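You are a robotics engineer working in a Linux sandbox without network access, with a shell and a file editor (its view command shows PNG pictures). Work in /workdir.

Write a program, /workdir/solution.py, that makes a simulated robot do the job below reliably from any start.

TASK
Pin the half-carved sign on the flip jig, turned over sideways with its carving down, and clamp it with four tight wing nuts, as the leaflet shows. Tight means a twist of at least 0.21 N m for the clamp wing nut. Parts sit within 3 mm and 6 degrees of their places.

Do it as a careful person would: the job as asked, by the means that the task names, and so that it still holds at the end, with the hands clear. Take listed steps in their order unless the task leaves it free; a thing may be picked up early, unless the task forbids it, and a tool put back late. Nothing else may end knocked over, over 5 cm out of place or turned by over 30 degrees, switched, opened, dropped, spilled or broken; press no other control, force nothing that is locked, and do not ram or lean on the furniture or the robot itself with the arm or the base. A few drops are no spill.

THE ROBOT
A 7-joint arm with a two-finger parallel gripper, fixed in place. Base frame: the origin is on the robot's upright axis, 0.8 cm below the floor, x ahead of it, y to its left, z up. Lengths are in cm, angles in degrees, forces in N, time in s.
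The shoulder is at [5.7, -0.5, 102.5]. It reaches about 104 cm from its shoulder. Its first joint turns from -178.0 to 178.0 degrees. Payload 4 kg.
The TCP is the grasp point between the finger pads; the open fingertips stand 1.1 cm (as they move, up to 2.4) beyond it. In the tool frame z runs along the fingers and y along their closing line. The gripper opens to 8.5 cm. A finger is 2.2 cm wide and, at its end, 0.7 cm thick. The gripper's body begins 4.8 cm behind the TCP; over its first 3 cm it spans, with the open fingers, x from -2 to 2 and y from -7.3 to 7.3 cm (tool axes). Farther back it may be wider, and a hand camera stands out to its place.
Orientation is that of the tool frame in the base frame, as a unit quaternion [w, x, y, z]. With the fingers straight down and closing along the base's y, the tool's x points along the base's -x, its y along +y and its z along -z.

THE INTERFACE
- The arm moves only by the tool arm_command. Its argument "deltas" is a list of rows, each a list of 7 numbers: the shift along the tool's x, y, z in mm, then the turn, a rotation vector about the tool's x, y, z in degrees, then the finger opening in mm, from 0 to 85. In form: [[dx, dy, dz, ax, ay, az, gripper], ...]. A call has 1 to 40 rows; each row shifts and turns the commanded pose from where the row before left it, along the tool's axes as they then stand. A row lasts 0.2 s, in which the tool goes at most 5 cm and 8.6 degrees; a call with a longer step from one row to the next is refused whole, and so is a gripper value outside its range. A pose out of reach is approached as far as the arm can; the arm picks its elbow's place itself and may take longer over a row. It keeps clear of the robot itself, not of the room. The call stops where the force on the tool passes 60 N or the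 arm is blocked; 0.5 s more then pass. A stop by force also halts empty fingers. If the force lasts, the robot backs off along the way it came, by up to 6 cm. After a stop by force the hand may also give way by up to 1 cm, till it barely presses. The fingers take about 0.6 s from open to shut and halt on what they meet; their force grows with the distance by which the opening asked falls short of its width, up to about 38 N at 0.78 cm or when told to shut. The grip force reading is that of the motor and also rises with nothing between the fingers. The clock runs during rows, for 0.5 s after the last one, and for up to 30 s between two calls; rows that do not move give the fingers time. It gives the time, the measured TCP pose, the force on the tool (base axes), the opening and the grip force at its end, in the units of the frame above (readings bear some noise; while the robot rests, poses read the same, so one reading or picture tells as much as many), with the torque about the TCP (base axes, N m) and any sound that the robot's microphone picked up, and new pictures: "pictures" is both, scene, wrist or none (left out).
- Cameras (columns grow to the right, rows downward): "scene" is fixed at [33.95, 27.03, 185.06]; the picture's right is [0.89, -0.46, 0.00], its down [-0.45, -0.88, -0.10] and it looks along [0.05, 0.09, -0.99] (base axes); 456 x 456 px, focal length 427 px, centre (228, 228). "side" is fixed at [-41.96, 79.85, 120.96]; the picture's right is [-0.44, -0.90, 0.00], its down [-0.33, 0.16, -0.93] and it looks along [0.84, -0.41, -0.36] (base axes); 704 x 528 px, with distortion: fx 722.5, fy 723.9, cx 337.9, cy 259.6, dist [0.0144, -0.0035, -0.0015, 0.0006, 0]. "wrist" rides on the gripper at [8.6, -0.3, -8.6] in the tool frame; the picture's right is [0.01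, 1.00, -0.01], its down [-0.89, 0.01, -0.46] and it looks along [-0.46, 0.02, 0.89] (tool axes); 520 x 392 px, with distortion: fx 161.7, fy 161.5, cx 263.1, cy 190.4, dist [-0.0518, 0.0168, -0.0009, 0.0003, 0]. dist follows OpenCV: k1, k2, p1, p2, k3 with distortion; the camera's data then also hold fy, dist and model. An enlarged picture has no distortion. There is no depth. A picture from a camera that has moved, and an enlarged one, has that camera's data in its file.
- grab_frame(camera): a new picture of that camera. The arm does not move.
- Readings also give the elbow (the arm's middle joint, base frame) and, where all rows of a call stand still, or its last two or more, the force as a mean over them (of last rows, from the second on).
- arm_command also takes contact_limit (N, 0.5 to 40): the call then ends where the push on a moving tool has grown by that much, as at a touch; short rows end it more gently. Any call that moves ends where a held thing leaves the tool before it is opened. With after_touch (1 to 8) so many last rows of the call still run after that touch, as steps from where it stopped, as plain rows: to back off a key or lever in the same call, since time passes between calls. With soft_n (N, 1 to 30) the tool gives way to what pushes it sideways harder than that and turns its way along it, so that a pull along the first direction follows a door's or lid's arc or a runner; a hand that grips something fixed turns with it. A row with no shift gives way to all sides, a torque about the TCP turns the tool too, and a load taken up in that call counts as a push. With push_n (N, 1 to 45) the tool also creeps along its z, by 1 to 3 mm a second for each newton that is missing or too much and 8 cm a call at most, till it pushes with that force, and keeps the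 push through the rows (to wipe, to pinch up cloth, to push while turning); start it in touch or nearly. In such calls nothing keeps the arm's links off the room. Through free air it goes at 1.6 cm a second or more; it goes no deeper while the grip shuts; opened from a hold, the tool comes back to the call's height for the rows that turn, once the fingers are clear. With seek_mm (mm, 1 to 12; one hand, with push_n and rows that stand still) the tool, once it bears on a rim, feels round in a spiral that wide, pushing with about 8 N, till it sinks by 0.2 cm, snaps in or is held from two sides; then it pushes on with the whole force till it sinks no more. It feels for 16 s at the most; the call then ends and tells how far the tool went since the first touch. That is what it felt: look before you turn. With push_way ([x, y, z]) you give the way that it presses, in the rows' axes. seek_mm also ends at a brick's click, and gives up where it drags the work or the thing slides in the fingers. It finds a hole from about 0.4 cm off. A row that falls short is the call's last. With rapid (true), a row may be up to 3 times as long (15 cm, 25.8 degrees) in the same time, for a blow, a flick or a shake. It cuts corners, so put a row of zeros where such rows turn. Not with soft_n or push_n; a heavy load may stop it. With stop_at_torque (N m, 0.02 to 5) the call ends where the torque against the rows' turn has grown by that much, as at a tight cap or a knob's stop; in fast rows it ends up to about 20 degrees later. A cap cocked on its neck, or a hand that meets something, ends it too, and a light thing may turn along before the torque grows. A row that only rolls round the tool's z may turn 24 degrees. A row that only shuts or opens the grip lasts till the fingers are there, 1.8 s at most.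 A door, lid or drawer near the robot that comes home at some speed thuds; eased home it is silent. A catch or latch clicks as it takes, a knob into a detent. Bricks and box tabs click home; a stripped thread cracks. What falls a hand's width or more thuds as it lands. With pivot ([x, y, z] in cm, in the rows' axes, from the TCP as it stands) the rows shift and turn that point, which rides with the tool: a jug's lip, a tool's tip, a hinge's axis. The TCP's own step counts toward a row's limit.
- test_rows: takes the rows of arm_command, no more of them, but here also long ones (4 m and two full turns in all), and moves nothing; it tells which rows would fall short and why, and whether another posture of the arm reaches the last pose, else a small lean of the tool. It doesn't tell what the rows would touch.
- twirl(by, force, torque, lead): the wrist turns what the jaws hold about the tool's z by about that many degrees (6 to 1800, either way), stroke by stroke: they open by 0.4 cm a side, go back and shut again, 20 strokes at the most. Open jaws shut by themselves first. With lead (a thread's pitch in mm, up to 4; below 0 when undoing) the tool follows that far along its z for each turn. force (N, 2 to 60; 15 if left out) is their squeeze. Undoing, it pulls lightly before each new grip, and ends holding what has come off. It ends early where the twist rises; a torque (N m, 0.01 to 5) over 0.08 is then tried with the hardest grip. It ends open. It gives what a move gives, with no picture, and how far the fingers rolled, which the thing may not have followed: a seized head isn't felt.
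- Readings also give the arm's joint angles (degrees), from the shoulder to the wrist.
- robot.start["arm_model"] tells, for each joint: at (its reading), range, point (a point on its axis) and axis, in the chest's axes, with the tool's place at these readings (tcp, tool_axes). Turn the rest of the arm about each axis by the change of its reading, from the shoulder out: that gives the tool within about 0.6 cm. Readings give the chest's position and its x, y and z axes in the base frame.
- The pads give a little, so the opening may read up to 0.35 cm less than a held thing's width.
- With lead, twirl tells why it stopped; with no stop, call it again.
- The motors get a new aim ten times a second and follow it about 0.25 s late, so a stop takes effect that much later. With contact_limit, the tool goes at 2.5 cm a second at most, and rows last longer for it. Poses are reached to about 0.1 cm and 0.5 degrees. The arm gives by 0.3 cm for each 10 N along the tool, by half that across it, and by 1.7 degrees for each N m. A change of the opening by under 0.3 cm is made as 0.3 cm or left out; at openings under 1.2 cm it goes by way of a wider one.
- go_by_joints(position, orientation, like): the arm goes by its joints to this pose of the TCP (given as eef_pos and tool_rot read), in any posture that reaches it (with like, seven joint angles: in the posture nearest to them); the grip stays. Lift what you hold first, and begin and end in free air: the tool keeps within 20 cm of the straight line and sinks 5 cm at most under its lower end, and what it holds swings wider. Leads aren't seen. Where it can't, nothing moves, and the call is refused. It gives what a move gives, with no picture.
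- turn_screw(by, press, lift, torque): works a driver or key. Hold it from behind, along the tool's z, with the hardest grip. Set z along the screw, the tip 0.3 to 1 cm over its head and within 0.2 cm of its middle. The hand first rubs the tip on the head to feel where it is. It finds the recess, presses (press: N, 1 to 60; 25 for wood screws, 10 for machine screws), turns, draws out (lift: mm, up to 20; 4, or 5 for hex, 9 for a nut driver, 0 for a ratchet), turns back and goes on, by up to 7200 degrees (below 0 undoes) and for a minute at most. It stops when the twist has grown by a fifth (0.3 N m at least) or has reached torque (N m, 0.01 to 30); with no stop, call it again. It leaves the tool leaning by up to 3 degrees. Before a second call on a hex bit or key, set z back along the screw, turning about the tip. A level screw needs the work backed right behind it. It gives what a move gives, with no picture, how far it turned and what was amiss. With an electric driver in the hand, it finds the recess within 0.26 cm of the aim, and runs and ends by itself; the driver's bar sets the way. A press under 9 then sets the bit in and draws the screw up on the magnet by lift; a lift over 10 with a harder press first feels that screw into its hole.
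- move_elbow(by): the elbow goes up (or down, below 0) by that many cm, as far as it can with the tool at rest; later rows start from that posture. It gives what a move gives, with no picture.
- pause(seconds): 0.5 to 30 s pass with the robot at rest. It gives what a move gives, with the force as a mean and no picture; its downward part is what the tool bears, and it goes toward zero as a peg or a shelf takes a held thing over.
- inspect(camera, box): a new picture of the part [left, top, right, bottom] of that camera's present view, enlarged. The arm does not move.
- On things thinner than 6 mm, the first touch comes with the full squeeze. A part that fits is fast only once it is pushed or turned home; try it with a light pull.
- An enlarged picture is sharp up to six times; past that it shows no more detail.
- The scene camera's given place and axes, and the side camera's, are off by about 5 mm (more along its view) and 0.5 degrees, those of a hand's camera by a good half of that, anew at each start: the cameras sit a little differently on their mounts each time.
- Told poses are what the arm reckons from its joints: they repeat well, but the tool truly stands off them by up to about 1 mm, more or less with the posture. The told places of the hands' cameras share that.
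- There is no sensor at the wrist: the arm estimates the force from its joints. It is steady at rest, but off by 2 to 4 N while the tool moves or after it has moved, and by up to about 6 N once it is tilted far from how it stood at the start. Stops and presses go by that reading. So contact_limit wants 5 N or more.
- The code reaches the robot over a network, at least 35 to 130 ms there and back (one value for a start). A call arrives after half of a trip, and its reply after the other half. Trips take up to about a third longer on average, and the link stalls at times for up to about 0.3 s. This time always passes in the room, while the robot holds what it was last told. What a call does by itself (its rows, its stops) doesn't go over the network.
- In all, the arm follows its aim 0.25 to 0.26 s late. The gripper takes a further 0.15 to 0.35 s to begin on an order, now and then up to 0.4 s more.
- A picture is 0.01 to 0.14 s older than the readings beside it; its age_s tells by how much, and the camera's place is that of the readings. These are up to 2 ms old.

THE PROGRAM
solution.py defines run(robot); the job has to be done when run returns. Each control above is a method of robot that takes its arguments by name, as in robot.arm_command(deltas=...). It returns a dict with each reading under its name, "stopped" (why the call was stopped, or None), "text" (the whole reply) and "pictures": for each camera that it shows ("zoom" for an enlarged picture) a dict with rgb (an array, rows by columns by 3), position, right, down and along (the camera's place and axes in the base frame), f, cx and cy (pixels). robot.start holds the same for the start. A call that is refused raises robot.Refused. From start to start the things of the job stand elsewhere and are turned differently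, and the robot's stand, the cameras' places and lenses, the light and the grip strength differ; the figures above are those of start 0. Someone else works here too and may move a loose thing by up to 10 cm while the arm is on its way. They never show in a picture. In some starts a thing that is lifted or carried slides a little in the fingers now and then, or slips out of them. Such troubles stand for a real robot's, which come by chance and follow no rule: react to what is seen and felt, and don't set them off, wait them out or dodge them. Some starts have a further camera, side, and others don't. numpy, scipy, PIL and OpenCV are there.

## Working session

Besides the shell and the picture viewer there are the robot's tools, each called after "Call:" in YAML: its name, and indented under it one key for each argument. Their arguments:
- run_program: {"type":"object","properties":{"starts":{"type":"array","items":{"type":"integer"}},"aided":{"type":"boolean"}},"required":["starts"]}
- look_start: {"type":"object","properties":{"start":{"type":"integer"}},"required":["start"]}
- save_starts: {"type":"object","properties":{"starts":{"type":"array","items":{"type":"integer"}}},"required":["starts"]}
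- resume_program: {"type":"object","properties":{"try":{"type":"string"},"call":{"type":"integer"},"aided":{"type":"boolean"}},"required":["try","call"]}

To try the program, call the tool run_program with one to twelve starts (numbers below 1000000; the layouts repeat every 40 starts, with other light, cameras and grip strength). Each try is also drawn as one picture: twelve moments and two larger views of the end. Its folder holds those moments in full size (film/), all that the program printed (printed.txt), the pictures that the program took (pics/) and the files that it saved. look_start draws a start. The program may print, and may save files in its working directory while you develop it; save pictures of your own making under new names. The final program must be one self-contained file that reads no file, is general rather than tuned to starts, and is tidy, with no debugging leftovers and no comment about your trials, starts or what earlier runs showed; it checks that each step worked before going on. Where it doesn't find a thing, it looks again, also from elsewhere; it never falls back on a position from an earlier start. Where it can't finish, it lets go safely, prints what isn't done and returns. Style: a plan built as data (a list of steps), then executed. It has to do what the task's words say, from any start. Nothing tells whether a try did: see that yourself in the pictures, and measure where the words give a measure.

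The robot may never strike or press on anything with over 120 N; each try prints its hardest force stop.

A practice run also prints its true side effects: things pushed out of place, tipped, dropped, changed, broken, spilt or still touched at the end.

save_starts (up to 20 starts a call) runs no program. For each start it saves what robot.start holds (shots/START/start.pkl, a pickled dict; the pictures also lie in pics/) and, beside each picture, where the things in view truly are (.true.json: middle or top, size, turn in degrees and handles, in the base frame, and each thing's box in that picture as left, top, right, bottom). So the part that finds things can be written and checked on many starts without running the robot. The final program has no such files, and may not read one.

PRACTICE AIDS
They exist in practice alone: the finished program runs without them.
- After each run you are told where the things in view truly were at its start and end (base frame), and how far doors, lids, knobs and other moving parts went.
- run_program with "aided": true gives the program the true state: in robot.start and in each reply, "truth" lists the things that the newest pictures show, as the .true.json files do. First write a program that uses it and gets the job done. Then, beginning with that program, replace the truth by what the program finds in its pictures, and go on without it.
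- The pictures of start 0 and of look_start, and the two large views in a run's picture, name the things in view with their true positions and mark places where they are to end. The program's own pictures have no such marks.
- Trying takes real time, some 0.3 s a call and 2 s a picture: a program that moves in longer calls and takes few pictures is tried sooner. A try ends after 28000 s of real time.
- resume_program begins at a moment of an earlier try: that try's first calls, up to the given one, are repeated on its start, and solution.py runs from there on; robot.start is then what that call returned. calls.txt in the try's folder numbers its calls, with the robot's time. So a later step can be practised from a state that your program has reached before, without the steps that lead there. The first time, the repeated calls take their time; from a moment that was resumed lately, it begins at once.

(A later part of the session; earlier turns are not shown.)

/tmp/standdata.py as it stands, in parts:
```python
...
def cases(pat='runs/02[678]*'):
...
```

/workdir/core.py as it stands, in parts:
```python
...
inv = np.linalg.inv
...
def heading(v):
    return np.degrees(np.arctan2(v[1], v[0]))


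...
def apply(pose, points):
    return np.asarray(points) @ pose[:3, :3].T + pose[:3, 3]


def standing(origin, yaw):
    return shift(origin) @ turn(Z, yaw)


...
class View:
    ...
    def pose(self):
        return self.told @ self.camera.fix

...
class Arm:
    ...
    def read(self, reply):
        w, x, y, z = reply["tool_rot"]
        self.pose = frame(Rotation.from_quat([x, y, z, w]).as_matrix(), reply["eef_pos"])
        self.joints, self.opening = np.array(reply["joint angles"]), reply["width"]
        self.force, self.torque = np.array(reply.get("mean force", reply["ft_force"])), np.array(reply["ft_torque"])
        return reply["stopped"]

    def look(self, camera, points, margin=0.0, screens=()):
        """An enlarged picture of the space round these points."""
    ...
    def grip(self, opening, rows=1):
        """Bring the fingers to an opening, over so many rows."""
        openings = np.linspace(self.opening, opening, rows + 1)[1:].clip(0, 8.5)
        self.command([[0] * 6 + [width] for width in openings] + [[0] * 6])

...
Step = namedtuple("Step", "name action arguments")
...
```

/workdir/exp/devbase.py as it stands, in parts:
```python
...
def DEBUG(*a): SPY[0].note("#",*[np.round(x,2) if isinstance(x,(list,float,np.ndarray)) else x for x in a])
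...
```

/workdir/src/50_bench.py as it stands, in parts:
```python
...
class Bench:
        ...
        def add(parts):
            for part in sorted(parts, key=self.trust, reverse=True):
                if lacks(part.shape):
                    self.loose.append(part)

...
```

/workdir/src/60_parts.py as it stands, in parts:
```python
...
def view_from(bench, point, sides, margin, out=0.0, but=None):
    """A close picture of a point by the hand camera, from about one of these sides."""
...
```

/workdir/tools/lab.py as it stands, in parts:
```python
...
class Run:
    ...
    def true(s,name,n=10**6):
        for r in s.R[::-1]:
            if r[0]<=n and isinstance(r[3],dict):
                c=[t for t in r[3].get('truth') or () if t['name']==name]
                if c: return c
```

```bash
cd /workdir && cat src/80_nuts.py src/90_plan.py exp/devbase.py exp/t_drop.py build.py; cat tools/lab.py; cat /tmp/standdata.py; cat tools/g.sh tools/calls.sh tools/ed.py
```

```text
# ---------------------------------------------------------------- wing nuts

TIGHT = 0.42  # N m over the twist of the running nut; twice what is asked, as the reading is rough
CLEAR_OF_WINGS = 4.2  # the opening at which the fingers can turn round a nut
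WING_PLAY = 20  # degrees by which the wings lag behind the fingers that turn them


def roll(angle, rows, sink=0.0):
    """Rows that roll the tool clockwise, as seen from behind, while it sinks along its axis."""
    return [[0, 0, sink / rows, 0, 0, angle / rows]] * rows


def is_on_thread(arm):
    """Pull lightly at the nut that the hand bears on; tell whether it holds."""
    start = arm.pose[2, 3]
    for _ in range(8):
        arm.command([[0, 0, -0.15, 0, 0, 0]] + roll(0, 2))
        if arm.force[2] < -5 or arm.pose[2, 3] > start + 0.2:
            break
    DEBUG('freedom', _, arm.pose[2, 3] - start, arm.force[2])
    holding = arm.force[2] < -5 or arm.pose[2, 3] < start + 0.2
    arm.command([[0, 0, 0.2 * holding, 0, 0, 0]])
    return holding


def start_nut(bench, stud):
    """Set a nut on a stud and give it its first turn."""
    arm, mouth = bench.arm, (*stud, STUD_HEIGHT)
    seats = [bench.jig.place(mouth) @ turn(Z, yaw) for yaw in range(0, 360, 15)]
    go(bench, shift(2 * Z) @ fetch(bench, NUT, seats, wound=110))
    for _ in range(3):
        pose = line_up(bench, mouth)
        arm.press(5)
        arm.command(arm.steering(pose, 5) + roll(240, 20), push_n=5, pivot=bench.held.origin.tolist(), stop_at_torque=0.5)
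        DEBUG('started', arm.pose[:3, 3] - pose[:3, 3])
        if is_on_thread(arm):
            break
        arm.step(shift(2 * Z) @ arm.aim, 0.3)
        go(bench, shift(2 * Z) @ pose)
    else:
        raise Trouble("a nut doesn't take its thread")
    check_grip(bench, NUT)
    nut = arm.pose @ bench.held.pose
    bench.fitted[NUT, stud] = bench.held.at(standing([*bench.jig.to_base(mouth)[:2], nut[2, 3]], heading(nut[:3, 0])))
    arm.grip(CLEAR_OF_WINGS)
    bench.held = None


def fork(arm, nut, over, wound=75):
    """The tool pose that has a nut's wings between the pads and the fingertips so many cm over its foot,
    with the arm's last joint wound to about this angle."""
    tips = nut.to_base(over * Z)
    poses = [arm.leaned(hand_down(tips + fingertip(1.4) * Z, heading(nut.pose[:3, 0]) - WING_PLAY + half), tips + 0.3 * Z)
             for half in (0, 180)]
    return min(poses, key=lambda pose: abs(arm.posture(pose)[0][6] - wound) if arm.posture(pose) else np.inf)


def over_clamp(bench, nut):
    return nut.origin[2] - bench.jig.to_base(CLAMP_HEIGHT * Z)[2]


def follow_nut(bench, nut):
    """Note how far the hand has turned a nut on."""
    turned = (heading(nut.pose[:3, 0]) - heading(bench.arm.pose[:3, 0]) - WING_PLAY - 5) % 180 + 5
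    nut.pose = shift(-min(PITCH * nut.scale * turned / 360, over_clamp(bench, nut)) * Z) @ nut.pose @ turn(Z, -turned)


def tighten(bench, nut, running_twist):
    """Grip a nut hard and turn it on in small steps; tell whether it got tight.
    The longer it resists, the harder the hand bears on it, so that the jig doesn't turn along."""
    arm = bench.arm
    pose = arm.leaned(hand_down(fork(arm, nut, 0.55)[:3, 3], heading(arm.pose[:3, 0]) + 14), nut.to_base(0.85 * Z))
    arm.step(pose)
    arm.settle(pose, [fingertip(1.4) * Z])
    arm.grip(0)
    if arm.opening < GRIP_WIDTHS[NUT][0] * nut.scale:
        raise Trouble("the fingers don't find a nut on its stud")
    twists, push, tight = [0.0], 10, False
    while not tight and len(twists) < (12 if np.mean(twists[-3:]) > 0.15 else 6) and arm.miss(pose) < 0.7:
        arm.command(arm.steering(pose, push) + roll(3, 1) + roll(0, 2), push_n=push)
        twists.append(arm.torque[2] - running_twist)
        tight = np.mean(twists[-2:]) > TIGHT or len(twists) > 7 and np.mean(twists[-6:]) > 0.7 * TIGHT
        push = min(push + 4 * int(twists[-1] > 0.2), 26)
    DEBUG('twists', twists, push, arm.opening, arm.pose[:3, 3] - pose[:3, 3])
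    nut.pose = standing(nut.origin, heading(arm.pose[:3, 0]) + WING_PLAY)
    if push > 14:
        arm.command(arm.steering(pose, 10) + roll(0, 2), push_n=10)
    arm.command(roll(-6, 1) + arm.steering(pose, 2), push_n=2)
    return tight


def wind_nut(bench, stud):
    """Run a nut down in half turns, with its wings loosely between the fingers, and tighten it."""
    arm, nut, running = bench.arm, bench.fitted[NUT, stud], [0.1]
    if arm.miss(fork(arm, nut, 0.6)) > 2:
        arm.grip(CLEAR_OF_WINGS)
        go(bench, fork(arm, nut, 0.6))
    for stroke in range(30):
        pose = fork(arm, nut, 0.6)
        back = (heading(pose[:3, 0]) - heading(arm.pose[:3, 0]) + 45) % 360 - 45
        arm.command([[0] * 6 + [CLEAR_OF_WINGS]] + roll(-back, int(abs(back) / 13) + 1))
        arm.step(pose)
        stopped = arm.command([[0] * 6 + [1.5 * nut.scale]] + roll(180, 15, PITCH * nut.scale / 2), stop_at_torque=0.3)
        follow_nut(bench, nut)
        if not stopped and arm.miss(pose) < 0.5 and arm.torque[2] < np.median(running) + 0.3 and len(running) < 17:
            running.append(arm.torque[2])
        elif tighten(bench, nut, np.median(running)):
            DEBUG('tight', stroke, over_clamp(bench, nut))
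            return let_go(bench)
    raise Trouble("a nut doesn't get tight")


def look_at_nut(bench, stud):
    """Measure the nut on a stud from two sides."""
    nut, seat = bench.fitted[NUT, stud], bench.jig.to_base((*stud, CLAMP_HEIGHT))
    side = heading(bench.arm.pose[:3, 0])
    views = [view_from(bench, nut.middle, sides, nut.radius + 1, 3, nut) for sides in ([side], [side - 90, side + 90])]
    guesses = [nut.at(standing(seat + up * Z, yaw)) for up in (0, 0.25, 0.5, 0.75) for yaw in range(0, 180, 20)]
    rough = best_of(fit(guess, views, slack(0.1, 0.3, 0, 10), 0.25) for guess in guesses)
    seen = bench.fitted[NUT, stud] = fit_around(rough, views, slack(0.3, 0.3, 0, 10), 0.4)
    DEBUG('nut', seen.score, seen.origin - seat); CHECK(seen)
    if seen.score < SURE[NUT] - 0.1:
        del bench.fitted[NUT, stud]
        raise Trouble("there is no nut on a stud")


def free_clamp(bench, stud):
    """Undo a nut by a part of a turn and set the clamp under it right."""
    arm, nut = bench.arm, bench.fitted[NUT, stud]
    arm.grip(CLEAR_OF_WINGS)
    go(bench, fork(arm, nut, 0.55, wound=-60))
    arm.grip(0)
    arm.command(arm.steering(arm.pose, 8) + roll(-20, 6) + roll(-100, 10), push_n=8)
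    arm.press(2, arm.pose)
    let_go(bench)
    del bench.fitted[NUT, stud]
    try:
        fit_clamp(bench, stud)
    finally:
        bench.fitted[NUT, stud] = nut


def fit_nut(bench, stud):
    """Screw a wing nut down tight on a clamp."""
    if (NUT, stud) in bench.fitted:
        look_at_nut(bench, stud)
    else:
        start_nut(bench, stud)
    wind_nut(bench, stud)
    if abs(over_clamp(bench, bench.fitted[NUT, stud])) > 0.25:
        look_at_nut(bench, stud)
    if over_clamp(bench, bench.fitted[NUT, stud]) > 0.3:
        raise Trouble("a nut has jammed short of its clamp")
    if not clamp_is_true(bench, stud, 0.27, 5):
        free_clamp(bench, stud)
        raise Trouble("a clamp had shifted under its nut")
# ---------------------------------------------------------------- the plan

Step = namedtuple("Step", "name action arguments")

PLAN = ([Step("find the things", survey, ()), Step("make room to work", make_room, ())]
        + [Step(f"put in pin {k}", fit_pin, (hole,)) for k, hole in enumerate(HOLES, 1)]
        + [Step("turn the sign over onto the pins", fit_sign, ())]
        + [Step(f"put on clamp {k}", fit_clamp, (stud,)) for k, stud in enumerate(STUDS, 1)]
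        + [Step(f"screw down nut {k}", fit_nut, (stud,)) for k, stud in enumerate(STUDS, 1)])

ATTEMPTS = 7


def free_hand(bench):
    """Lift the hand clear of the work and put down what it holds."""
    arm = bench.arm
    if bench.held and arm.opening < 0.25:
        bench.held = None
    if not bench.held:
        arm.grip(min(arm.opening + 1, 8.5))
    arm.step(arm.raised(arm.pose, arm.pose[2, 3] + 3), 0.5)
    if bench.held and bench.held.shape is SIGN:
        rest_sign(bench, shift((bench.stand.corners[:, 2].max() - bench.level + SIGN_HALF[2] * bench.scale) * Z)
                  @ bench.stand.pose)
    elif bench.held:
        lay_down(bench)
    straighten_up(bench)
    arm.rise(bench.safe_height + 4)


def carry_out(bench, step):
    """Try a step; after trouble, free the hand, look over the bench and try again. Tell whether it was done."""
    for attempt in range(ATTEMPTS):
        try:
            if attempt:
                free_hand(bench)
            if attempt and step.action is not survey:
                survey_again(bench)
            step.action(bench, *step.arguments)
            checkpoint(bench, step.name)
            return True
        except (Trouble, bench.arm.robot.Refused) as trouble:
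            print(f"{step.name}: {trouble}")
            DEBUG('TROUBLE', str(trouble)); checkpoint(bench, 'trouble')
    return False


def run(robot):
    robot = Spy(robot)
    bench = Bench(Arm(robot))
    left = list(PLAN)
    RESUME(bench, left)
    while left and carry_out(bench, left[0]):
        del left[0]
    try:
        free_hand(bench)
    except (Trouble, robot.Refused) as trouble:
        print(f"clearing the hand: {trouble}")
    report(bench, PIN, SIGN, CLAMP, NUT, camera='wrist')
    print("Not done: " + ", ".join(step.name for step in left) if left else "The sign is pinned and clamped.")
import time, pickle, os, sys
SPY=[]
def DEBUG(*a): SPY[0].note("#",*[np.round(x,2) if isinstance(x,(list,float,np.ndarray)) else x for x in a])
np.set_printoptions(precision=3, suppress=True, linewidth=200)
class Spy:
    def __init__(s,robot):
        SPY.append(s); s.r=robot; s.start=robot.start; s.Refused=robot.Refused; s.n=0; s.t0=time.time(); s.truth=robot.start.get('truth'); s.log=open('log.txt','w'); s.last=robot.start
        s.start=dict(robot.start); s.start['pictures']=dict(s.start.get('pictures',{}))
        for c in ('scene','wrist'):
            if c not in s.start['pictures']: s.start['pictures'][c]=robot.grab_frame(camera=c)['pictures'][c]; s.n+=1
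        s.rec=open('rec.pkl','wb'); s.save('start',{},s.start)
    def save(s,name,kw,r):
        if isinstance(r,dict):
            r=dict(r); r['pictures']={c:{**p,'rgb':cv2.imencode('.jpg',p['rgb'],[cv2.IMWRITE_JPEG_QUALITY,97,cv2.IMWRITE_JPEG_SAMPLING_FACTOR,cv2.IMWRITE_JPEG_SAMPLING_FACTOR_444])[1]} for c,p in r.get('pictures',{}).items()}
        pickle.dump((s.n,name,kw,r),s.rec); s.rec.flush()
    def note(s,*a):
        print(f'[{s.n}]',*a,file=s.log,flush=True)
    def tag(s,*a): s.save('tag',{},a)
    def __getattr__(s,name):
        def call(**kw):
            s.n+=1
            try: r=getattr(s.r,name)(**kw)
            except s.Refused as e:
                s.note('REFUSED',name,e); s.save(name,kw,str(e)); raise
            if r.get('truth'): s.truth=r['truth']
            s.save(name,kw,r)
            if 'eef_pos' in r:
                s.last=r
                o={k:v for k,v in kw.items() if k not in('deltas','position','orientation','like')}
                x={k:v for k,v in r.items() if k not in('text','truth','pictures','chest position','chest axes','elbow','tool_rot','stopped','clock','eef_pos','ft_force','ft_torque','width','finger_force','joint angles','mean force') and not k.startswith(('joints allow','stopped'))}
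                s.note('   .',name[:3],len(kw.get('deltas',())),o or '',f"t={r['clock']}/{time.time()-s.t0:.0f}",r['eef_pos'],'F',r['ft_force'],'M',r['ft_torque'],'w',r['width'],'q',[round(q) for q in r['joint angles']],(r['stopped'] or '')[:70],x or '')
            return r
        return call
    def alltruth(s):
        out=[]
        for c in s.start['pictures']:
            for th in s.grab_frame(camera=c)['truth']:
                if not any(o['name']==th['name'] and o['centre']==th['centre'] for o in out): out.append(th)
        return out
NAMES={JIG:'flip jig',SIGN:'half-carved sign',BOARD:'clamp board',CLAMP:'toe clamp',NUT:'clamp wing nut',PIN:'dowel pin',LEAFLET:'leaflet'}
def versus(t,T):
    c=[x for x in T or () if x['name']==NAMES.get(t.shape,'batten board')]
    s=f"{NAMES.get(t.shape,'?').split()[-1]} sc={t.score:.2f} tilt={t.tilt:.1f}"
    if c:
        x=min(c,key=lambda x:norm(t.middle-x['centre'])); s+=f"/{x['tilt']} ERR {(t.middle-x['centre']).round(2)} {wrap(heading(t.pose[:3,0])-x['yaw']):.0f}"
    else: s+=f" m={t.middle.round(2)} yaw={heading(t.pose[:3,0]):.1f}"
    return s
SHAPES=dict(JIG=JIG,SIGN=SIGN,BOARD=BOARD,CLAMP=CLAMP,NUT=NUT,PIN=PIN,LEAFLET=LEAFLET)
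def dump(x):
    if isinstance(x,Shape): return ('S',next((k for k,v in SHAPES.items() if v is x),None) or [s.tolist() for s in x.solids])
    if isinstance(x,Thing): return ('T',dump(x.shape),x.pose.tolist(),float(x.scale),float(x.score))
    if isinstance(x,np.ndarray): return ('A',x.tolist())
    if isinstance(x,dict): return ('D',[(dump(k),dump(v)) for k,v in x.items()])
    if isinstance(x,(list,tuple,set)): return (type(x).__name__,[dump(v) for v in x])
    return ('V',x.item() if isinstance(x,np.generic) else x)
def load(x):
    k=x[0]
    if k=='S': return SHAPES[x[1]] if isinstance(x[1],str) else Shape(x[1],step=2.0)
    if k=='T': t=Thing(load(x[1]),np.array(x[2]),x[3]); t.score=x[4]; return t
    if k=='A': return np.array(x[1])
    if k=='D': return {load(a):load(b) for a,b in x[1]}
    if k=='V': return x[1]
    return dict(list=list,tuple=tuple,set=set)[k](load(v) for v in x[1])
def checkpoint(b,name=''):
    a=b.arm; SPY[0].tag('state',dump(({k:v for k,v in vars(b).items() if k not in('arm','first_view')},a.scene.fix,a.wrist.fix,a.asked_opening))); SPY[0].note('# STATE',name)
def restore(b,st):
    a=b.arm; d,a.scene.fix,a.wrist.fix,a.asked_opening=load(st); vars(b).update(d)
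def CHECK(*things):
    for t in things: SPY[0].note('# CHECK',versus(t,SPY[0].truth))
def report(b,*shapes,camera='scene'):
    r=SPY[0]
    if r.truth is None: return
    T=r.grab_frame(camera=camera)['truth']; J=[t for t in T if t['name']=='flip jig']
    P=inv(standing([*J[0]['centre'][:2],J[0]['foot_top_z'][0]+JIG_HEIGHT*b.scale],heading(b.jig.pose[:3,0]))) if J else inv(b.jig.pose)
    for t in T:
        p=apply(P,t['centre'])/b.scale
        if t['name'] in [NAMES[s] for s in shapes] and (abs(p[0])<9 and abs(p[1])<14): r.note('# TRUE',t['name'].split()[-1],p.round(2) if t not in J else (t['centre']-b.jig.middle).round(2),round(wrap(t['yaw']-heading(b.jig.pose[:3,0]))),t['tilt'],{k:v for k,v in t.items() if k not in('name','centre','yaw','tilt','size','foot_top_z','box')} or '')
def RESUME(b,left):
    if 'STATE' in globals():
        restore(b,STATE); n=globals().get('SKIP') or 2+len(b.fitted); del left[:n]
    if 'HOOK' in globals(): HOOK(b,left)
_go=go; DROPS={}
def HOOK(b,left):
    global RNG
    RNG=np.random.default_rng(int(b.arm.scene.lens['rgb'].sum()))
    DROPS.update({PIN:RNG.integers(0,2),CLAMP:RNG.integers(0,4),NUT:RNG.integers(0,4)})
def go(b,goal):
    a=b.arm
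    if b.held and b.held.shape in DROPS and a.miss(goal)>10:
        DROPS[b.held.shape]-=1
        if DROPS[b.held.shape]==-1:
            u=RNG.uniform(-.4,.8)
            if u<0: a.rise(b.safe_height+u*25)
            else:
                a.rise(b.safe_height); a.step(a.drawn_in(shift((goal-a.pose)[:3,3]*(u,u,0))@a.pose))
            a.grip(min(8.5,a.opening+.5)); a.grip(0); DEBUG('DROP',NAMES[b.held.shape],a.pose[:3,3])
            raise Trouble('injected drop')
    _go(b,goal)
import glob,sys
sys.path.append('/workdir/tools')
src=''.join(open(f).read() for f in sorted(glob.glob('/workdir/src/*.py')))
open('/workdir/core.py','w').write(src)
extra=''
for f in sys.argv[1:]:
    if ':' in f:
        from rec import records
        run,n=f.split(':'); extra+='STATE='+repr([r[3][1] for r in records(run) if r[1]=='tag' and r[3][0]=='state' and r[0]<=int(n)][-1])+'\n'
    else: extra+=open(f).read()+'\n'
open('/workdir/solution.py','w').write(src.rstrip('\n')+'\n'+('\n\n'+extra if extra else ''))
import sys,os,time; sys.path[:0]=['/workdir','/workdir/tools']
import glob
exec(''.join(open(f).read() for f in sorted(glob.glob('/workdir/src/*.py'))))
from rec import records,dec,shots,start as rstart,truths
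from mont import mont
np.set_printoptions(precision=3, suppress=True, linewidth=200)
class Fake:
    def __init__(s,st): s.start=st
    def inspect(s,camera,box): return {'pictures':{'zoom':s.start['pictures'][camera]}}
class Lab:
    def __init__(s,name):
        s.R=records(name); s.S=shots(s.R); s.arm=Arm(Fake(rstart(s.R))); T=truths(s.R); s.T=T[0] if T else None
        for sh in s.S:
            sh['view']=View(getattr(s.arm,sh['cam']),sh['pic'],[Thing((hand_shape if sh['cam']=='scene' else fingers_shape)(round(sh['opening'],1)),sh['pose'])]); sh['view'].rgb=sh['pic']['rgb']
    def g(s,n): return [t for t in s.T if t['name']==n]
    def views(s,tag,cam=None): return [sh['view'] for sh in s.S if sh['tag']==tag and cam in (None,sh['cam'])]
    @property
    def scale(s): return s.g('flip jig')[0]['size'][1]/28
    def jig(s):
        J=s.g('flip jig')[0]; return Thing(JIG,standing([*J['centre'][:2],J['foot_top_z'][0]+JIG_HEIGHT*s.scale],J['yaw']),s.scale)
def draw(view,things,k=2,col=(0,255,0),crop=None):
    im=cv2.resize(view.rgb[:,:,::-1],None,fx=k,fy=k,interpolation=cv2.INTER_CUBIC)
    for t in things:
        ch=view.visible(t)
        for p in view.project(t.edges(ch)[0]): cv2.circle(im,tuple(np.round(((p+.5)*k-.5)*16).astype(int)),14,col,-1,cv2.LINE_AA,4)
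    if crop:
        c=((view.project(things[0].middle)+.5)*k).astype(int); im=cv2.getRectSubPix(im,(crop,crop),tuple(map(float,c)))
    return im
def desc(t): return f"o={t.origin} yaw={heading(t.pose[:3,0]):.1f} tilt={t.tilt:.1f} s={t.scale:.3f} sc={t.score:.2f}"
def fixd(c): return f"{c.fix[:3,3]} {Rotation.from_matrix(c.fix[:3,:3]).as_rotvec(degrees=True)}"
def calib(L):
    j=L.jig(); V=L.views('jigw'); w=L.arm.wrist
    P=L.views('pads')[0]; sh=[s for s in L.S if s['tag']=='pads'][0]; P.screens=[]
    pads=Thing(pads_shape(6.025),sh['pose']); res=[]
    for a,b in product((-.4,0,.4),repeat=2):
        w.fix=shift((a,b,0)); adjust([(pads,P)],{w:w.doubt},.25); res.append((rate(pads,[P]),w.fix))
    w.fix=max(res,key=lambda r:r[0])[1]
    for k in range(3): adjust([(j,v) for v in V]+[(pads,P)],{j:slack(1,1,0.1,2,.0001),w:w.doubt},.4 if k<2 else .2)
    W=L.views('jig'); js=best_of([fit(j.at(shift((a,b,0))@j.pose),W,slack(1,1,1,2),.6) for a,b in product((-1,0,1),repeat=2)])
    L.arm.scene.fix=inv(W[0].told)@j.pose@inv(js.pose)@W[0].told
    L.J=j; return j
def guess(L,t):
    sh={'toe clamp':CLAMP,'clamp wing nut':NUT,'dowel pin':PIN}[t['name']]
    th=Thing(sh,standing(np.zeros(3),t['yaw']),L.scale); th.pose=shift(t['centre']-th.middle)@th.pose; return th
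_d=open('/workdir/exp/devbase.py').read(); exec(_d[_d.index('NAMES='):])
class Replay:
    """moves are replayed in order; inspects take the nearest recorded box before the next move"""
    class Refused(Exception): pass
    def __init__(s,name):
        s.R=[r for r in records(name)]; s.T=(truths(s.R) or [None])[0]; s.R=[r for r in s.R if r[1] not in('tag','grab_frame')]; s.start=rstart(s.R); s.i=1; s.n=0
    def inspect(s,camera,box):
        j=s.i; c=[]
        while j<len(s.R) and s.R[j][1] in('inspect','test_rows'):
            if s.R[j][2].get('camera')==camera: c.append(s.R[j])
            j+=1
        r=min(c,key=lambda r:np.abs(np.array(r[2]['box'])-box).sum()); s.n=r[0]
        return {'pictures':{'zoom':dec(r[3]['pictures']['zoom'])}}
    def __getattr__(s,name):
        def call(**kw):
            while s.R[s.i][1]!=name: s.i+=1
            r=s.R[s.i]; s.i+=1; s.n=r[0]
            if isinstance(r[3],str): raise s.Refused(r[3])
            return r[3]
        return call
_vi=View.__init__
def _vinit(s,c,p,*a): _vi(s,c,p,*a); s.rgb=p['rgb']
View.__init__=_vinit
def DEBUG(*a): print('#',*a)
def CHECK(*a): pass
def checkpoint(*a): pass
def truebench(st):
    import pickle
    from truth import truth
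    T=truth(st); T2=truth(st+40 if st<40 else st-40); g=lambda n:[t for t in T if t['name']==n] or [t for t in T2 if t['name']==n]
    b=Bench(Arm(Fake(pickle.load(open(f'/workdir/shots/{st}/start.pkl','rb')))))
    J=g('flip jig')[0]; s=b.scale=J['size'][1]/28; b.level=J['foot_top_z'][0]
    b.jig=Thing(JIG,standing([*J['centre'][:2],b.level+JIG_HEIGHT*s],J['yaw']),s)
    def mk(sh,t,sc=s,dy=0):
        th=Thing(sh,standing(np.zeros(3),t['yaw']+dy),sc); th.pose=shift(t['centre']-th.middle)@th.pose; return th
    b.board=mk(BOARD,g('clamp board')[0]) if g('clamp board') else None; b.sign=mk(SIGN,g('half-carved sign')[0])
    b.stand=mk(stand_shape(5.7),g('batten board')[0],1) if g('batten board') else Thing(stand_shape(5.7), standing([*b.sign.origin[:2], b.level], heading(b.sign.origin) - 120))
    if g('leaflet'): b.leaflet=mk(LEAFLET,g('leaflet')[0],1)
    b.loose=[mk(CLAMP,t,s,180) for t in g('toe clamp')]+[mk(NUT,t) for t in g('clamp wing nut')]
    return b
class Run:
    """a recorded run: bench at a checkpoint, views by call number, truths"""
    def __init__(s,name,n=10**6):
        s.R=records(name); s.a=Arm(Fake(rstart(s.R))); s.b=Bench(s.a); s.state(n)
    def state(s,n):
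        st=[r[3][1] for r in s.R if r[1]=='tag' and r[3][0]=='state']; ns=[r[0] for r in s.R if r[1]=='tag' and r[3][0]=='state']
        restore(s.b,([x for x,k in zip(st,ns) if k<=n] or st[:1])[-1]); return s.b
    def view(s,n,screens=()):
        s.a.read([r[3] for r in s.R if r[0]<=n and isinstance(r[3],dict) and 'eef_pos' in r[3]][-1])
        r=[r for r in s.R if r[0]==n and r[1]=='inspect'][0]; c=r[2]['camera']
        return View(getattr(s.a,c),dec(r[3]['pictures']['zoom']),[Thing((fingers_shape if c=='wrist' else hand_shape)(round(s.a.opening,1)),s.a.pose),*screens])
    def true(s,name,n=10**6):
        for r in s.R[::-1]:
            if r[0]<=n and isinstance(r[3],dict):
                c=[t for t in r[3].get('truth') or () if t['name']==name]
                if c: return c
exec(open('/workdir/tools/lab.py').read())
import re,pickle
def cases(pat='runs/02[678]*'):
    for d in sorted(glob.glob(pat)):
        ns=[int(n) for n in re.findall(r'\[(\d+)\] # CHECK \?',open(d+'/log.txt').read())][:2]
        if not ns: continue
        r=Run(d[5:],ns[0]); b=r.b
        for n in ns:
            V=[r.view(n-1),r.view(n)]
            s=r.true('half-carved sign',n)[0]; t=(r.true('batten board',n) or r.true('batten board'))[0]
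            sign=fit(Thing(SIGN,standing(s['centre'],s['yaw']),b.scale),V,slack(.5,.3,.1,3),.3)
            for v in V: v.screens+=[sign,b.jig]
            yield d[5:],n,r,b,V,sign,t
p=$1; shift; for d in "$@"; do echo -n "${d#runs/}: "; grep -E "# ($p)" $d/log.txt | sed 's/  */ /g; s/# //; s/\[ /[/g; s/ \]/]/g; s/0\.\([0-9]\)/.\1/g' | cut -c1-140 | tr '\n' ';'; echo; done
awk -v a=$2 -v b=$3 '{n=substr($1,2)+0; if(n>=a&&n<=b)print}' runs/$1/log.txt | sed "s/  */ /g; s/ q \[[^]]*\]//; s/t=\([0-9]*\)[0-9./]*/t\1/; s/ \. / /; s/[,']//g; s/{stops so far[^}]*}//; s/contact_limit: /cl/; s/ push_way: \[[^]]*\]//; s/stopped in row/!/" | cut -c1-${4:-150}
def sub(p,*pairs):
    p='/workdir/'+p; s=open(p).read()
    for a,b in zip(pairs[::2],pairs[1::2]):
        assert s.count(a)==1,(s.count(a),a); s=s.replace(a,b)
    open(p,'w').write(s)
def between(p,a,b,new):
    p='/workdir/'+p; s=open(p).read(); assert s.count(a)==1,(s.count(a),a); i=s.index(a); j=s.index(b,i+len(a)) if b else len(s)
    open(p,'w').write(s[:i]+new+s[j:])
```

```bash
cd /workdir && nproc && cat > /tmp/s1.py <<'E'
exec(open('/tmp/standdata.py').read())
seen=set()
for name,n,r,b,V,sign,t in cases('runs/02[78]*'):
    st=int(name.split('start')[1])
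    if (st,) in seen: continue
    seen.add((st,))
    L=r.true('leaflet',n) or r.true('leaflet'); J=r.true('flip jig',1) or r.true('flip jig'); B=r.true('clamp board')
    off=apply(inv(standing(t['centre'],t['yaw'])),sign.origin)
    print(name,n,'size',t['size'],'scale %.3f'%b.scale,'off',off[:2].round(1),'yaw',t['yaw'],'sign',round(heading(sign.pose[:3,0])),'leaf',L and L[0]['yaw'],'jig',J[0]['yaw'],'board',B and B[0]['yaw'],'az',round(heading(sign.origin)))
E
python3 /tmp/s1.py
```

```text
2
027_start10 138 size [12.9, 17.7, 5.4] scale 1.018 off [-1.5 -1.5] yaw -56.0 sign -176 leaf -42.0 jig -39.0 board -37.0 az 81
027_start17 177 size [13.5, 16.6, 5.3] scale 0.954 off [ 0.9 -2.4] yaw -51.0 sign 109 leaf -39.0 jig -56.0 board -48.0 az 68
027_start3 176 size [12.9, 17.8, 5.3] scale 1.018 off [-1.3 -0.7] yaw -68.0 sign 29 leaf -55.0 jig -44.0 board -57.0 az 56
027_start4 142 size [13.2, 15.9, 5.4] scale 1.082 off [-1.9 -1.5] yaw -63.0 sign -152 leaf -63.0 jig -54.0 board -56.0 az 68
027_start44 140 size [13.2, 15.9, 5.4] scale 1.079 off [-1.8 -1.4] yaw -63.0 sign -152 leaf -63.0 jig -54.0 board -56.0 az 68
027_start47 142 size [12.2, 17.3, 5.7] scale 0.941 off [-1.5  0.1] yaw -82.0 sign -55 leaf -63.0 jig -46.0 board -60.0 az 51
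027_start50 154 size [12.9, 17.7, 5.4] scale 1.025 off [-1.7 -1.6] yaw -56.0 sign -176 leaf -42.0 jig -39.0 board -37.0 az 82
027_start56 128 size [12.1, 17.8, 5.9] scale 0.980 off [-1.3 -1. ] yaw -49.0 sign -43 leaf -48.0 jig 109.0 board -55.0 az 68
027_start7 146 size [12.2, 17.3, 5.7] scale 0.938 off [-1.5  0.3] yaw -82.0 sign -55 leaf -63.0 jig -46.0 board -60.0 az 50
028_start11 279 size [13.3, 16.5, 5.5] scale 1.044 off [2.1 0.1] yaw -44.0 sign -69 leaf -46.0 jig 133.0 board -43.0 az 72
028_start14 326 size [12.8, 16.8, 5.4] scale 1.053 off [2.7 0. ] yaw -79.0 sign 123 leaf -52.0 jig -136.0 board -54.0 az 62
028_start19 199 size [13.6, 16.0, 6.2] scale 1.029 off [ 0.5 -1.3] yaw -45.0 sign 71 leaf -41.0 jig 137.0 board -33.0 az 85
028_start9 203 size [13.4, 17.2, 5.6] scale 1.026 off [1.  0.5] yaw -16.0 sign -105 leaf -34.0 jig -35.0 board -36.0 az 85
```

```bash
cd /workdir && cat > exp/t_stand.py <<'E'
def stand_views(b):
    a=b.arm; s=b.sign
    a.look(a.scene,s.corners,6); DEBUG('V scene')
    a.grip(8.5)
    back=heading(a.shoulder-s.origin)
    for off in (70,0,-70):
        try:
            view_from(b,s.origin-3*Z,[back+off],15,14); DEBUG('V',off)
        except Trouble as e: DEBUG('TROUBLE',str(e))
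def HOOK(b,left):
    left[1:]=[Step('views',stand_views,())]
E
python3 build.py exp/devbase.py exp/t_stand.py; bash tools/g.sh "TROUBLE|DROP|CHECK pin|examined" runs/028_start{1,15,5,8} | cut -c1-1500
```

```text
028_start1: [47] CHECK pin sc=.66 tilt=.2/0 ERR [-.05 .04 -.02] 4;[47] CHECK pin sc=.65 tilt=.1/0 ERR [-.01 .08 -.02] 107;[54] examined [.8 .53];[54] CHECK pin sc=.68 tilt=.3/0 ERR [.02 .07 -.05] 110;[65] DROP dowel pin [45.56 29.9 9.98];[65] TROUBLE injected drop;[99] CHECK pin sc=.66 tilt=.2/0 ERR [-.05 .04 -.02] 4;[99] CHECK pin sc=.65 tilt=91.9/90 ERR [-24.9 6.04 -.08] 1;[106] examined [.81 .42];[106] CHECK pin sc=.62 tilt=.2/0 ERR [0. .04 -.06] -9;[153] examined [.64 .51];[153] CHECK pin sc=.59 tilt=89.3/1 ERR [-21.38 -7.56 -4.37] -113;[162] TROUBLE the hand doesn't hold the part;[196] CHECK pin sc=.67 tilt=91.6/1 ERR [-21.58 -7.78 -6.17] -112;[205] examined [.68 .45];[205] CHECK pin sc=.58 tilt=89.1/1 ERR [-21.47 -7.48 -4.51] -113;[214] TROUBLE the hand doesn't hold the part;[248] CHECK pin sc=.69 tilt=9.6/1 ERR [-21.64 -7.72 -6.13] -113;[255] examined [.65 .23];[255] CHECK pin sc=.46 tilt=78.3/1 ERR [-21.43 -7.71 -4.58] -109;[255] TROUBLE a part is not where it was seen;[289] CHECK pin sc=.66 tilt=91.8/1 ERR [-21.72 -7.63 -6.18] -112;[298] examined [.61 .53];[298] CHECK pin sc=.59 tilt=88.8/1 ERR [-21.38 -7.57 -4.33] -113;[307] TROUBLE the hand doesn't hold the part;[342] CHECK pin sc=.68 tilt=92.8/1 ERR [-21.69 -7.65 -6.22] -112;[351] examined [.73 .59];[351] CHECK pin sc=.67 tilt=89.8/1 ERR [-21.53 -7.51 -4.5] -113;[358] TROUBLE the hand doesn't hold the part;[392] CHECK pin sc=.71 tilt=91.8/1 ERR [-21.67 -7.67 -6.18] -112;[401] examined [.07 .41];[401] CHECK pin sc=
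028_start15: [45] CHECK pin sc=.79 tilt=.2/0 ERR [-.07 -.1 -.11] -125;[45] CHECK pin sc=.78 tilt=.3/0 ERR [-.04 -.15 -.11] -161;[52] examined [.86 .65];[52] CHECK pin sc=.77 tilt=.4/0 ERR [-.04 .05 -.03] -125;[97] examined [.85 .49];[97] CHECK pin sc=.68 tilt=1.0/0 ERR [-.02 .05 -.07] -160;[108] DROP dowel pin [51.03 32.44 9.6];[108] TROUBLE injected drop;[179] CHECK pin sc=.76 tilt=88.1/0 ERR [8.95 15.73 -1.74] 57;[185] examined [.54 .07];[185] CHECK pin sc=.31 tilt=88.1/0 ERR [8.91 15.67 -1.64] 56;[185] TROUBLE a part is not where it was seen;[243] CHECK pin sc=.52 tilt=99.8/0 ERR [8.3 -2.5 -2.14] -33;[250] examined [.65 .41];[250] CHECK pin sc=.51 tilt=89.8/0 ERR [8.05 -19.8 -.33] -40;[257] TROUBLE the hand doesn't hold the part;[314] CHECK pin sc=.51 tilt=92.2/0 ERR [14.44 -39.49 -1.88] -33;[320] examined [.12 .33];[320] CHECK pin sc=.23 tilt=9.0/0 ERR [14.86 -39.38 -1.96] -45;[320] TROUBLE a part is not where it was seen;[377] CHECK pin sc=.55 tilt=101.6/0 ERR [8.26 -2.44 -2.2] -34;[384] examined [0. .39];[384] CHECK pin sc=.21 tilt=101.6/0 ERR [8.15 -2.25 -1.94] -40;[384] TROUBLE a part is not where it was seen;[456] CHECK pin sc=.74 tilt=87.3/0 ERR [8.9 15.64 -1.71] 56;[462] examined [.52 .06];[462] CHECK pin sc=.29 tilt=89.8/0 ERR [8.98 15.81 -2.16] 59;[462] TROUBLE a part is not where it was seen;[536] CHECK pin sc=.64 tilt=86.3/0 ERR [4.92 8.82 -1.67] 62;[542] examined [.89 .91];[564] examined [.21 .01];[564] CHECK pin sc=.13 tilt=89.0/0 ERR [4.59 8.85 -1.96] 58;[56
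028_start5: [57] CHECK pin sc=.75 tilt=.1/0 ERR [.04 -.09 -.2] 85;[57] CHECK pin sc=.73 tilt=.3/0 ERR [.03 -.14 -.2] 89;[64] examined [.83 .61];[64] CHECK pin sc=.73 tilt=.1/0 ERR [-.08 .07 -.18] 85;[75] DROP dowel pin [4.64 39.25 89.46];[75] TROUBLE injected drop;[145] CHECK pin sc=.73 tilt=.3/0 ERR [.13 -.14 -.2] 89;[145] CHECK pin sc=.53 tilt=92.1/0 ERR [29.9 -3.76 -2.63] 6;[152] examined [.82 .65];[152] CHECK pin sc=.75 tilt=.2/0 ERR [-.02 .09 -.15] 76;[201] examined [.03 .34];[201] CHECK pin sc=.19 tilt=88.2/0 ERR [33.55 -32.74 -8.69] -13;[201] TROUBLE a part is not where it was seen;[338] CHECK pin sc=.61 tilt=92.7/0 ERR [-1.83 -11.14 -5.93] 74;[346] examined [0. .43];[346] CHECK pin sc=.22 tilt=92.7/0 ERR [-1.62 -1.93 -5.91] 73;[346] TROUBLE a part is not where it was seen;[432] CHECK pin sc=.60 tilt=89.8/0 ERR [-6.51 -22.43 -7.94] 44;[438] examined [.02 .05];[438] CHECK pin sc=.03 tilt=91.1/0 ERR [-6.84 -22.36 -7.56] 46;[438] TROUBLE a part is not where it was seen;[546] CHECK pin sc=.48 tilt=87.3/0 ERR [14.02 -29.67 -6.05] 64;[552] examined [.96 .9];[572] examined [.37 .37];[572] CHECK pin sc=.38 tilt=9.0/0 ERR [13.84 -29.47 -5.69] 66;[572] TROUBLE a part is not where it was seen;[631] CHECK pin sc=.50 tilt=88.1/0 ERR [-3.19 -24.25 -6.08] -23;[638] examined [.73 .76];[658] examined [.34 .35];[658] CHECK pin sc=.35 tilt=89.9/0 ERR [-3.11 -23.97 -5.98] -24;[658] TROUBLE a part is not where it was seen;[734] CHECK pin sc=.67 tilt=89.9/0 ERR [-6.07 -23.83 -7.95] 43;[740]
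028_start8: [50] CHECK pin sc=.65 tilt=.7/0 ERR [0. .04 -.06] -28;[50] CHECK pin sc=.63 tilt=.1/0 ERR [.01 -.01 -.06] 107;[57] examined [.85 .63];[57] CHECK pin sc=.75 tilt=.5/0 ERR [-.05 -.02 -.07] 124;[68] DROP dowel pin [34.48 31.14 91.37];[68] TROUBLE injected drop;[102] CHECK pin sc=.67 tilt=.8/0 ERR [0. .05 -.06] -28;[102] CHECK pin sc=.53 tilt=1.0/0 ERR [-7.2 5.59 -.06] -28;[109] examined [.88 .61];[109] CHECK pin sc=.76 tilt=.3/0 ERR [.02 .02 -.05] -43;[165] examined [0. .21];[165] CHECK pin sc=.11 tilt=.8/0 ERR [9.56 -11.3 .86] 110;[165] TROUBLE a part is not where it was seen;[199] CHECK pin sc=.47 tilt=.7/0 ERR [16.3 -17.76 .54] 109;[206] examined [0. .2];[206] CHECK pin sc=.10 tilt=.9/0 ERR [16.8 -17.11 .71] 109;[206] TROUBLE a part is not where it was seen;[282] CHECK pin sc=.75 tilt=93.6/0 ERR [2.92 -15.58 -1.85] 68;[288] examined [0. .11];[288] CHECK pin sc=.06 tilt=93.3/0 ERR [2.82 -16.08 -1.89] 67;[288] TROUBLE a part is not where it was seen;[362] CHECK pin sc=.76 tilt=91.8/0 ERR [1.85 -13.61 -1.79] 68;[368] examined [0. .07];[368] CHECK pin sc=.04 tilt=92.8/0 ERR [2.09 -12.93 -1.09] 87;[368] TROUBLE a part is not where it was seen;[443] CHECK pin sc=.76 tilt=93.2/0 ERR [6.22 -41.8 -1.84] 65;[449] examined [.07 .2];[449] CHECK pin sc=.14 tilt=93.4/0 ERR [6.36 -41.46 -1.86] 64;[449] TROUBLE a part is not where it was seen;[521] CHECK pin sc=.75 tilt=92.1/0 ERR [5.55 -43.84 -1.8] 66;[527] examined [.11 .21];[527] CHECK pin sc=.16 tilt=81.0/0 ERR [5.53 -44.08 -
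```

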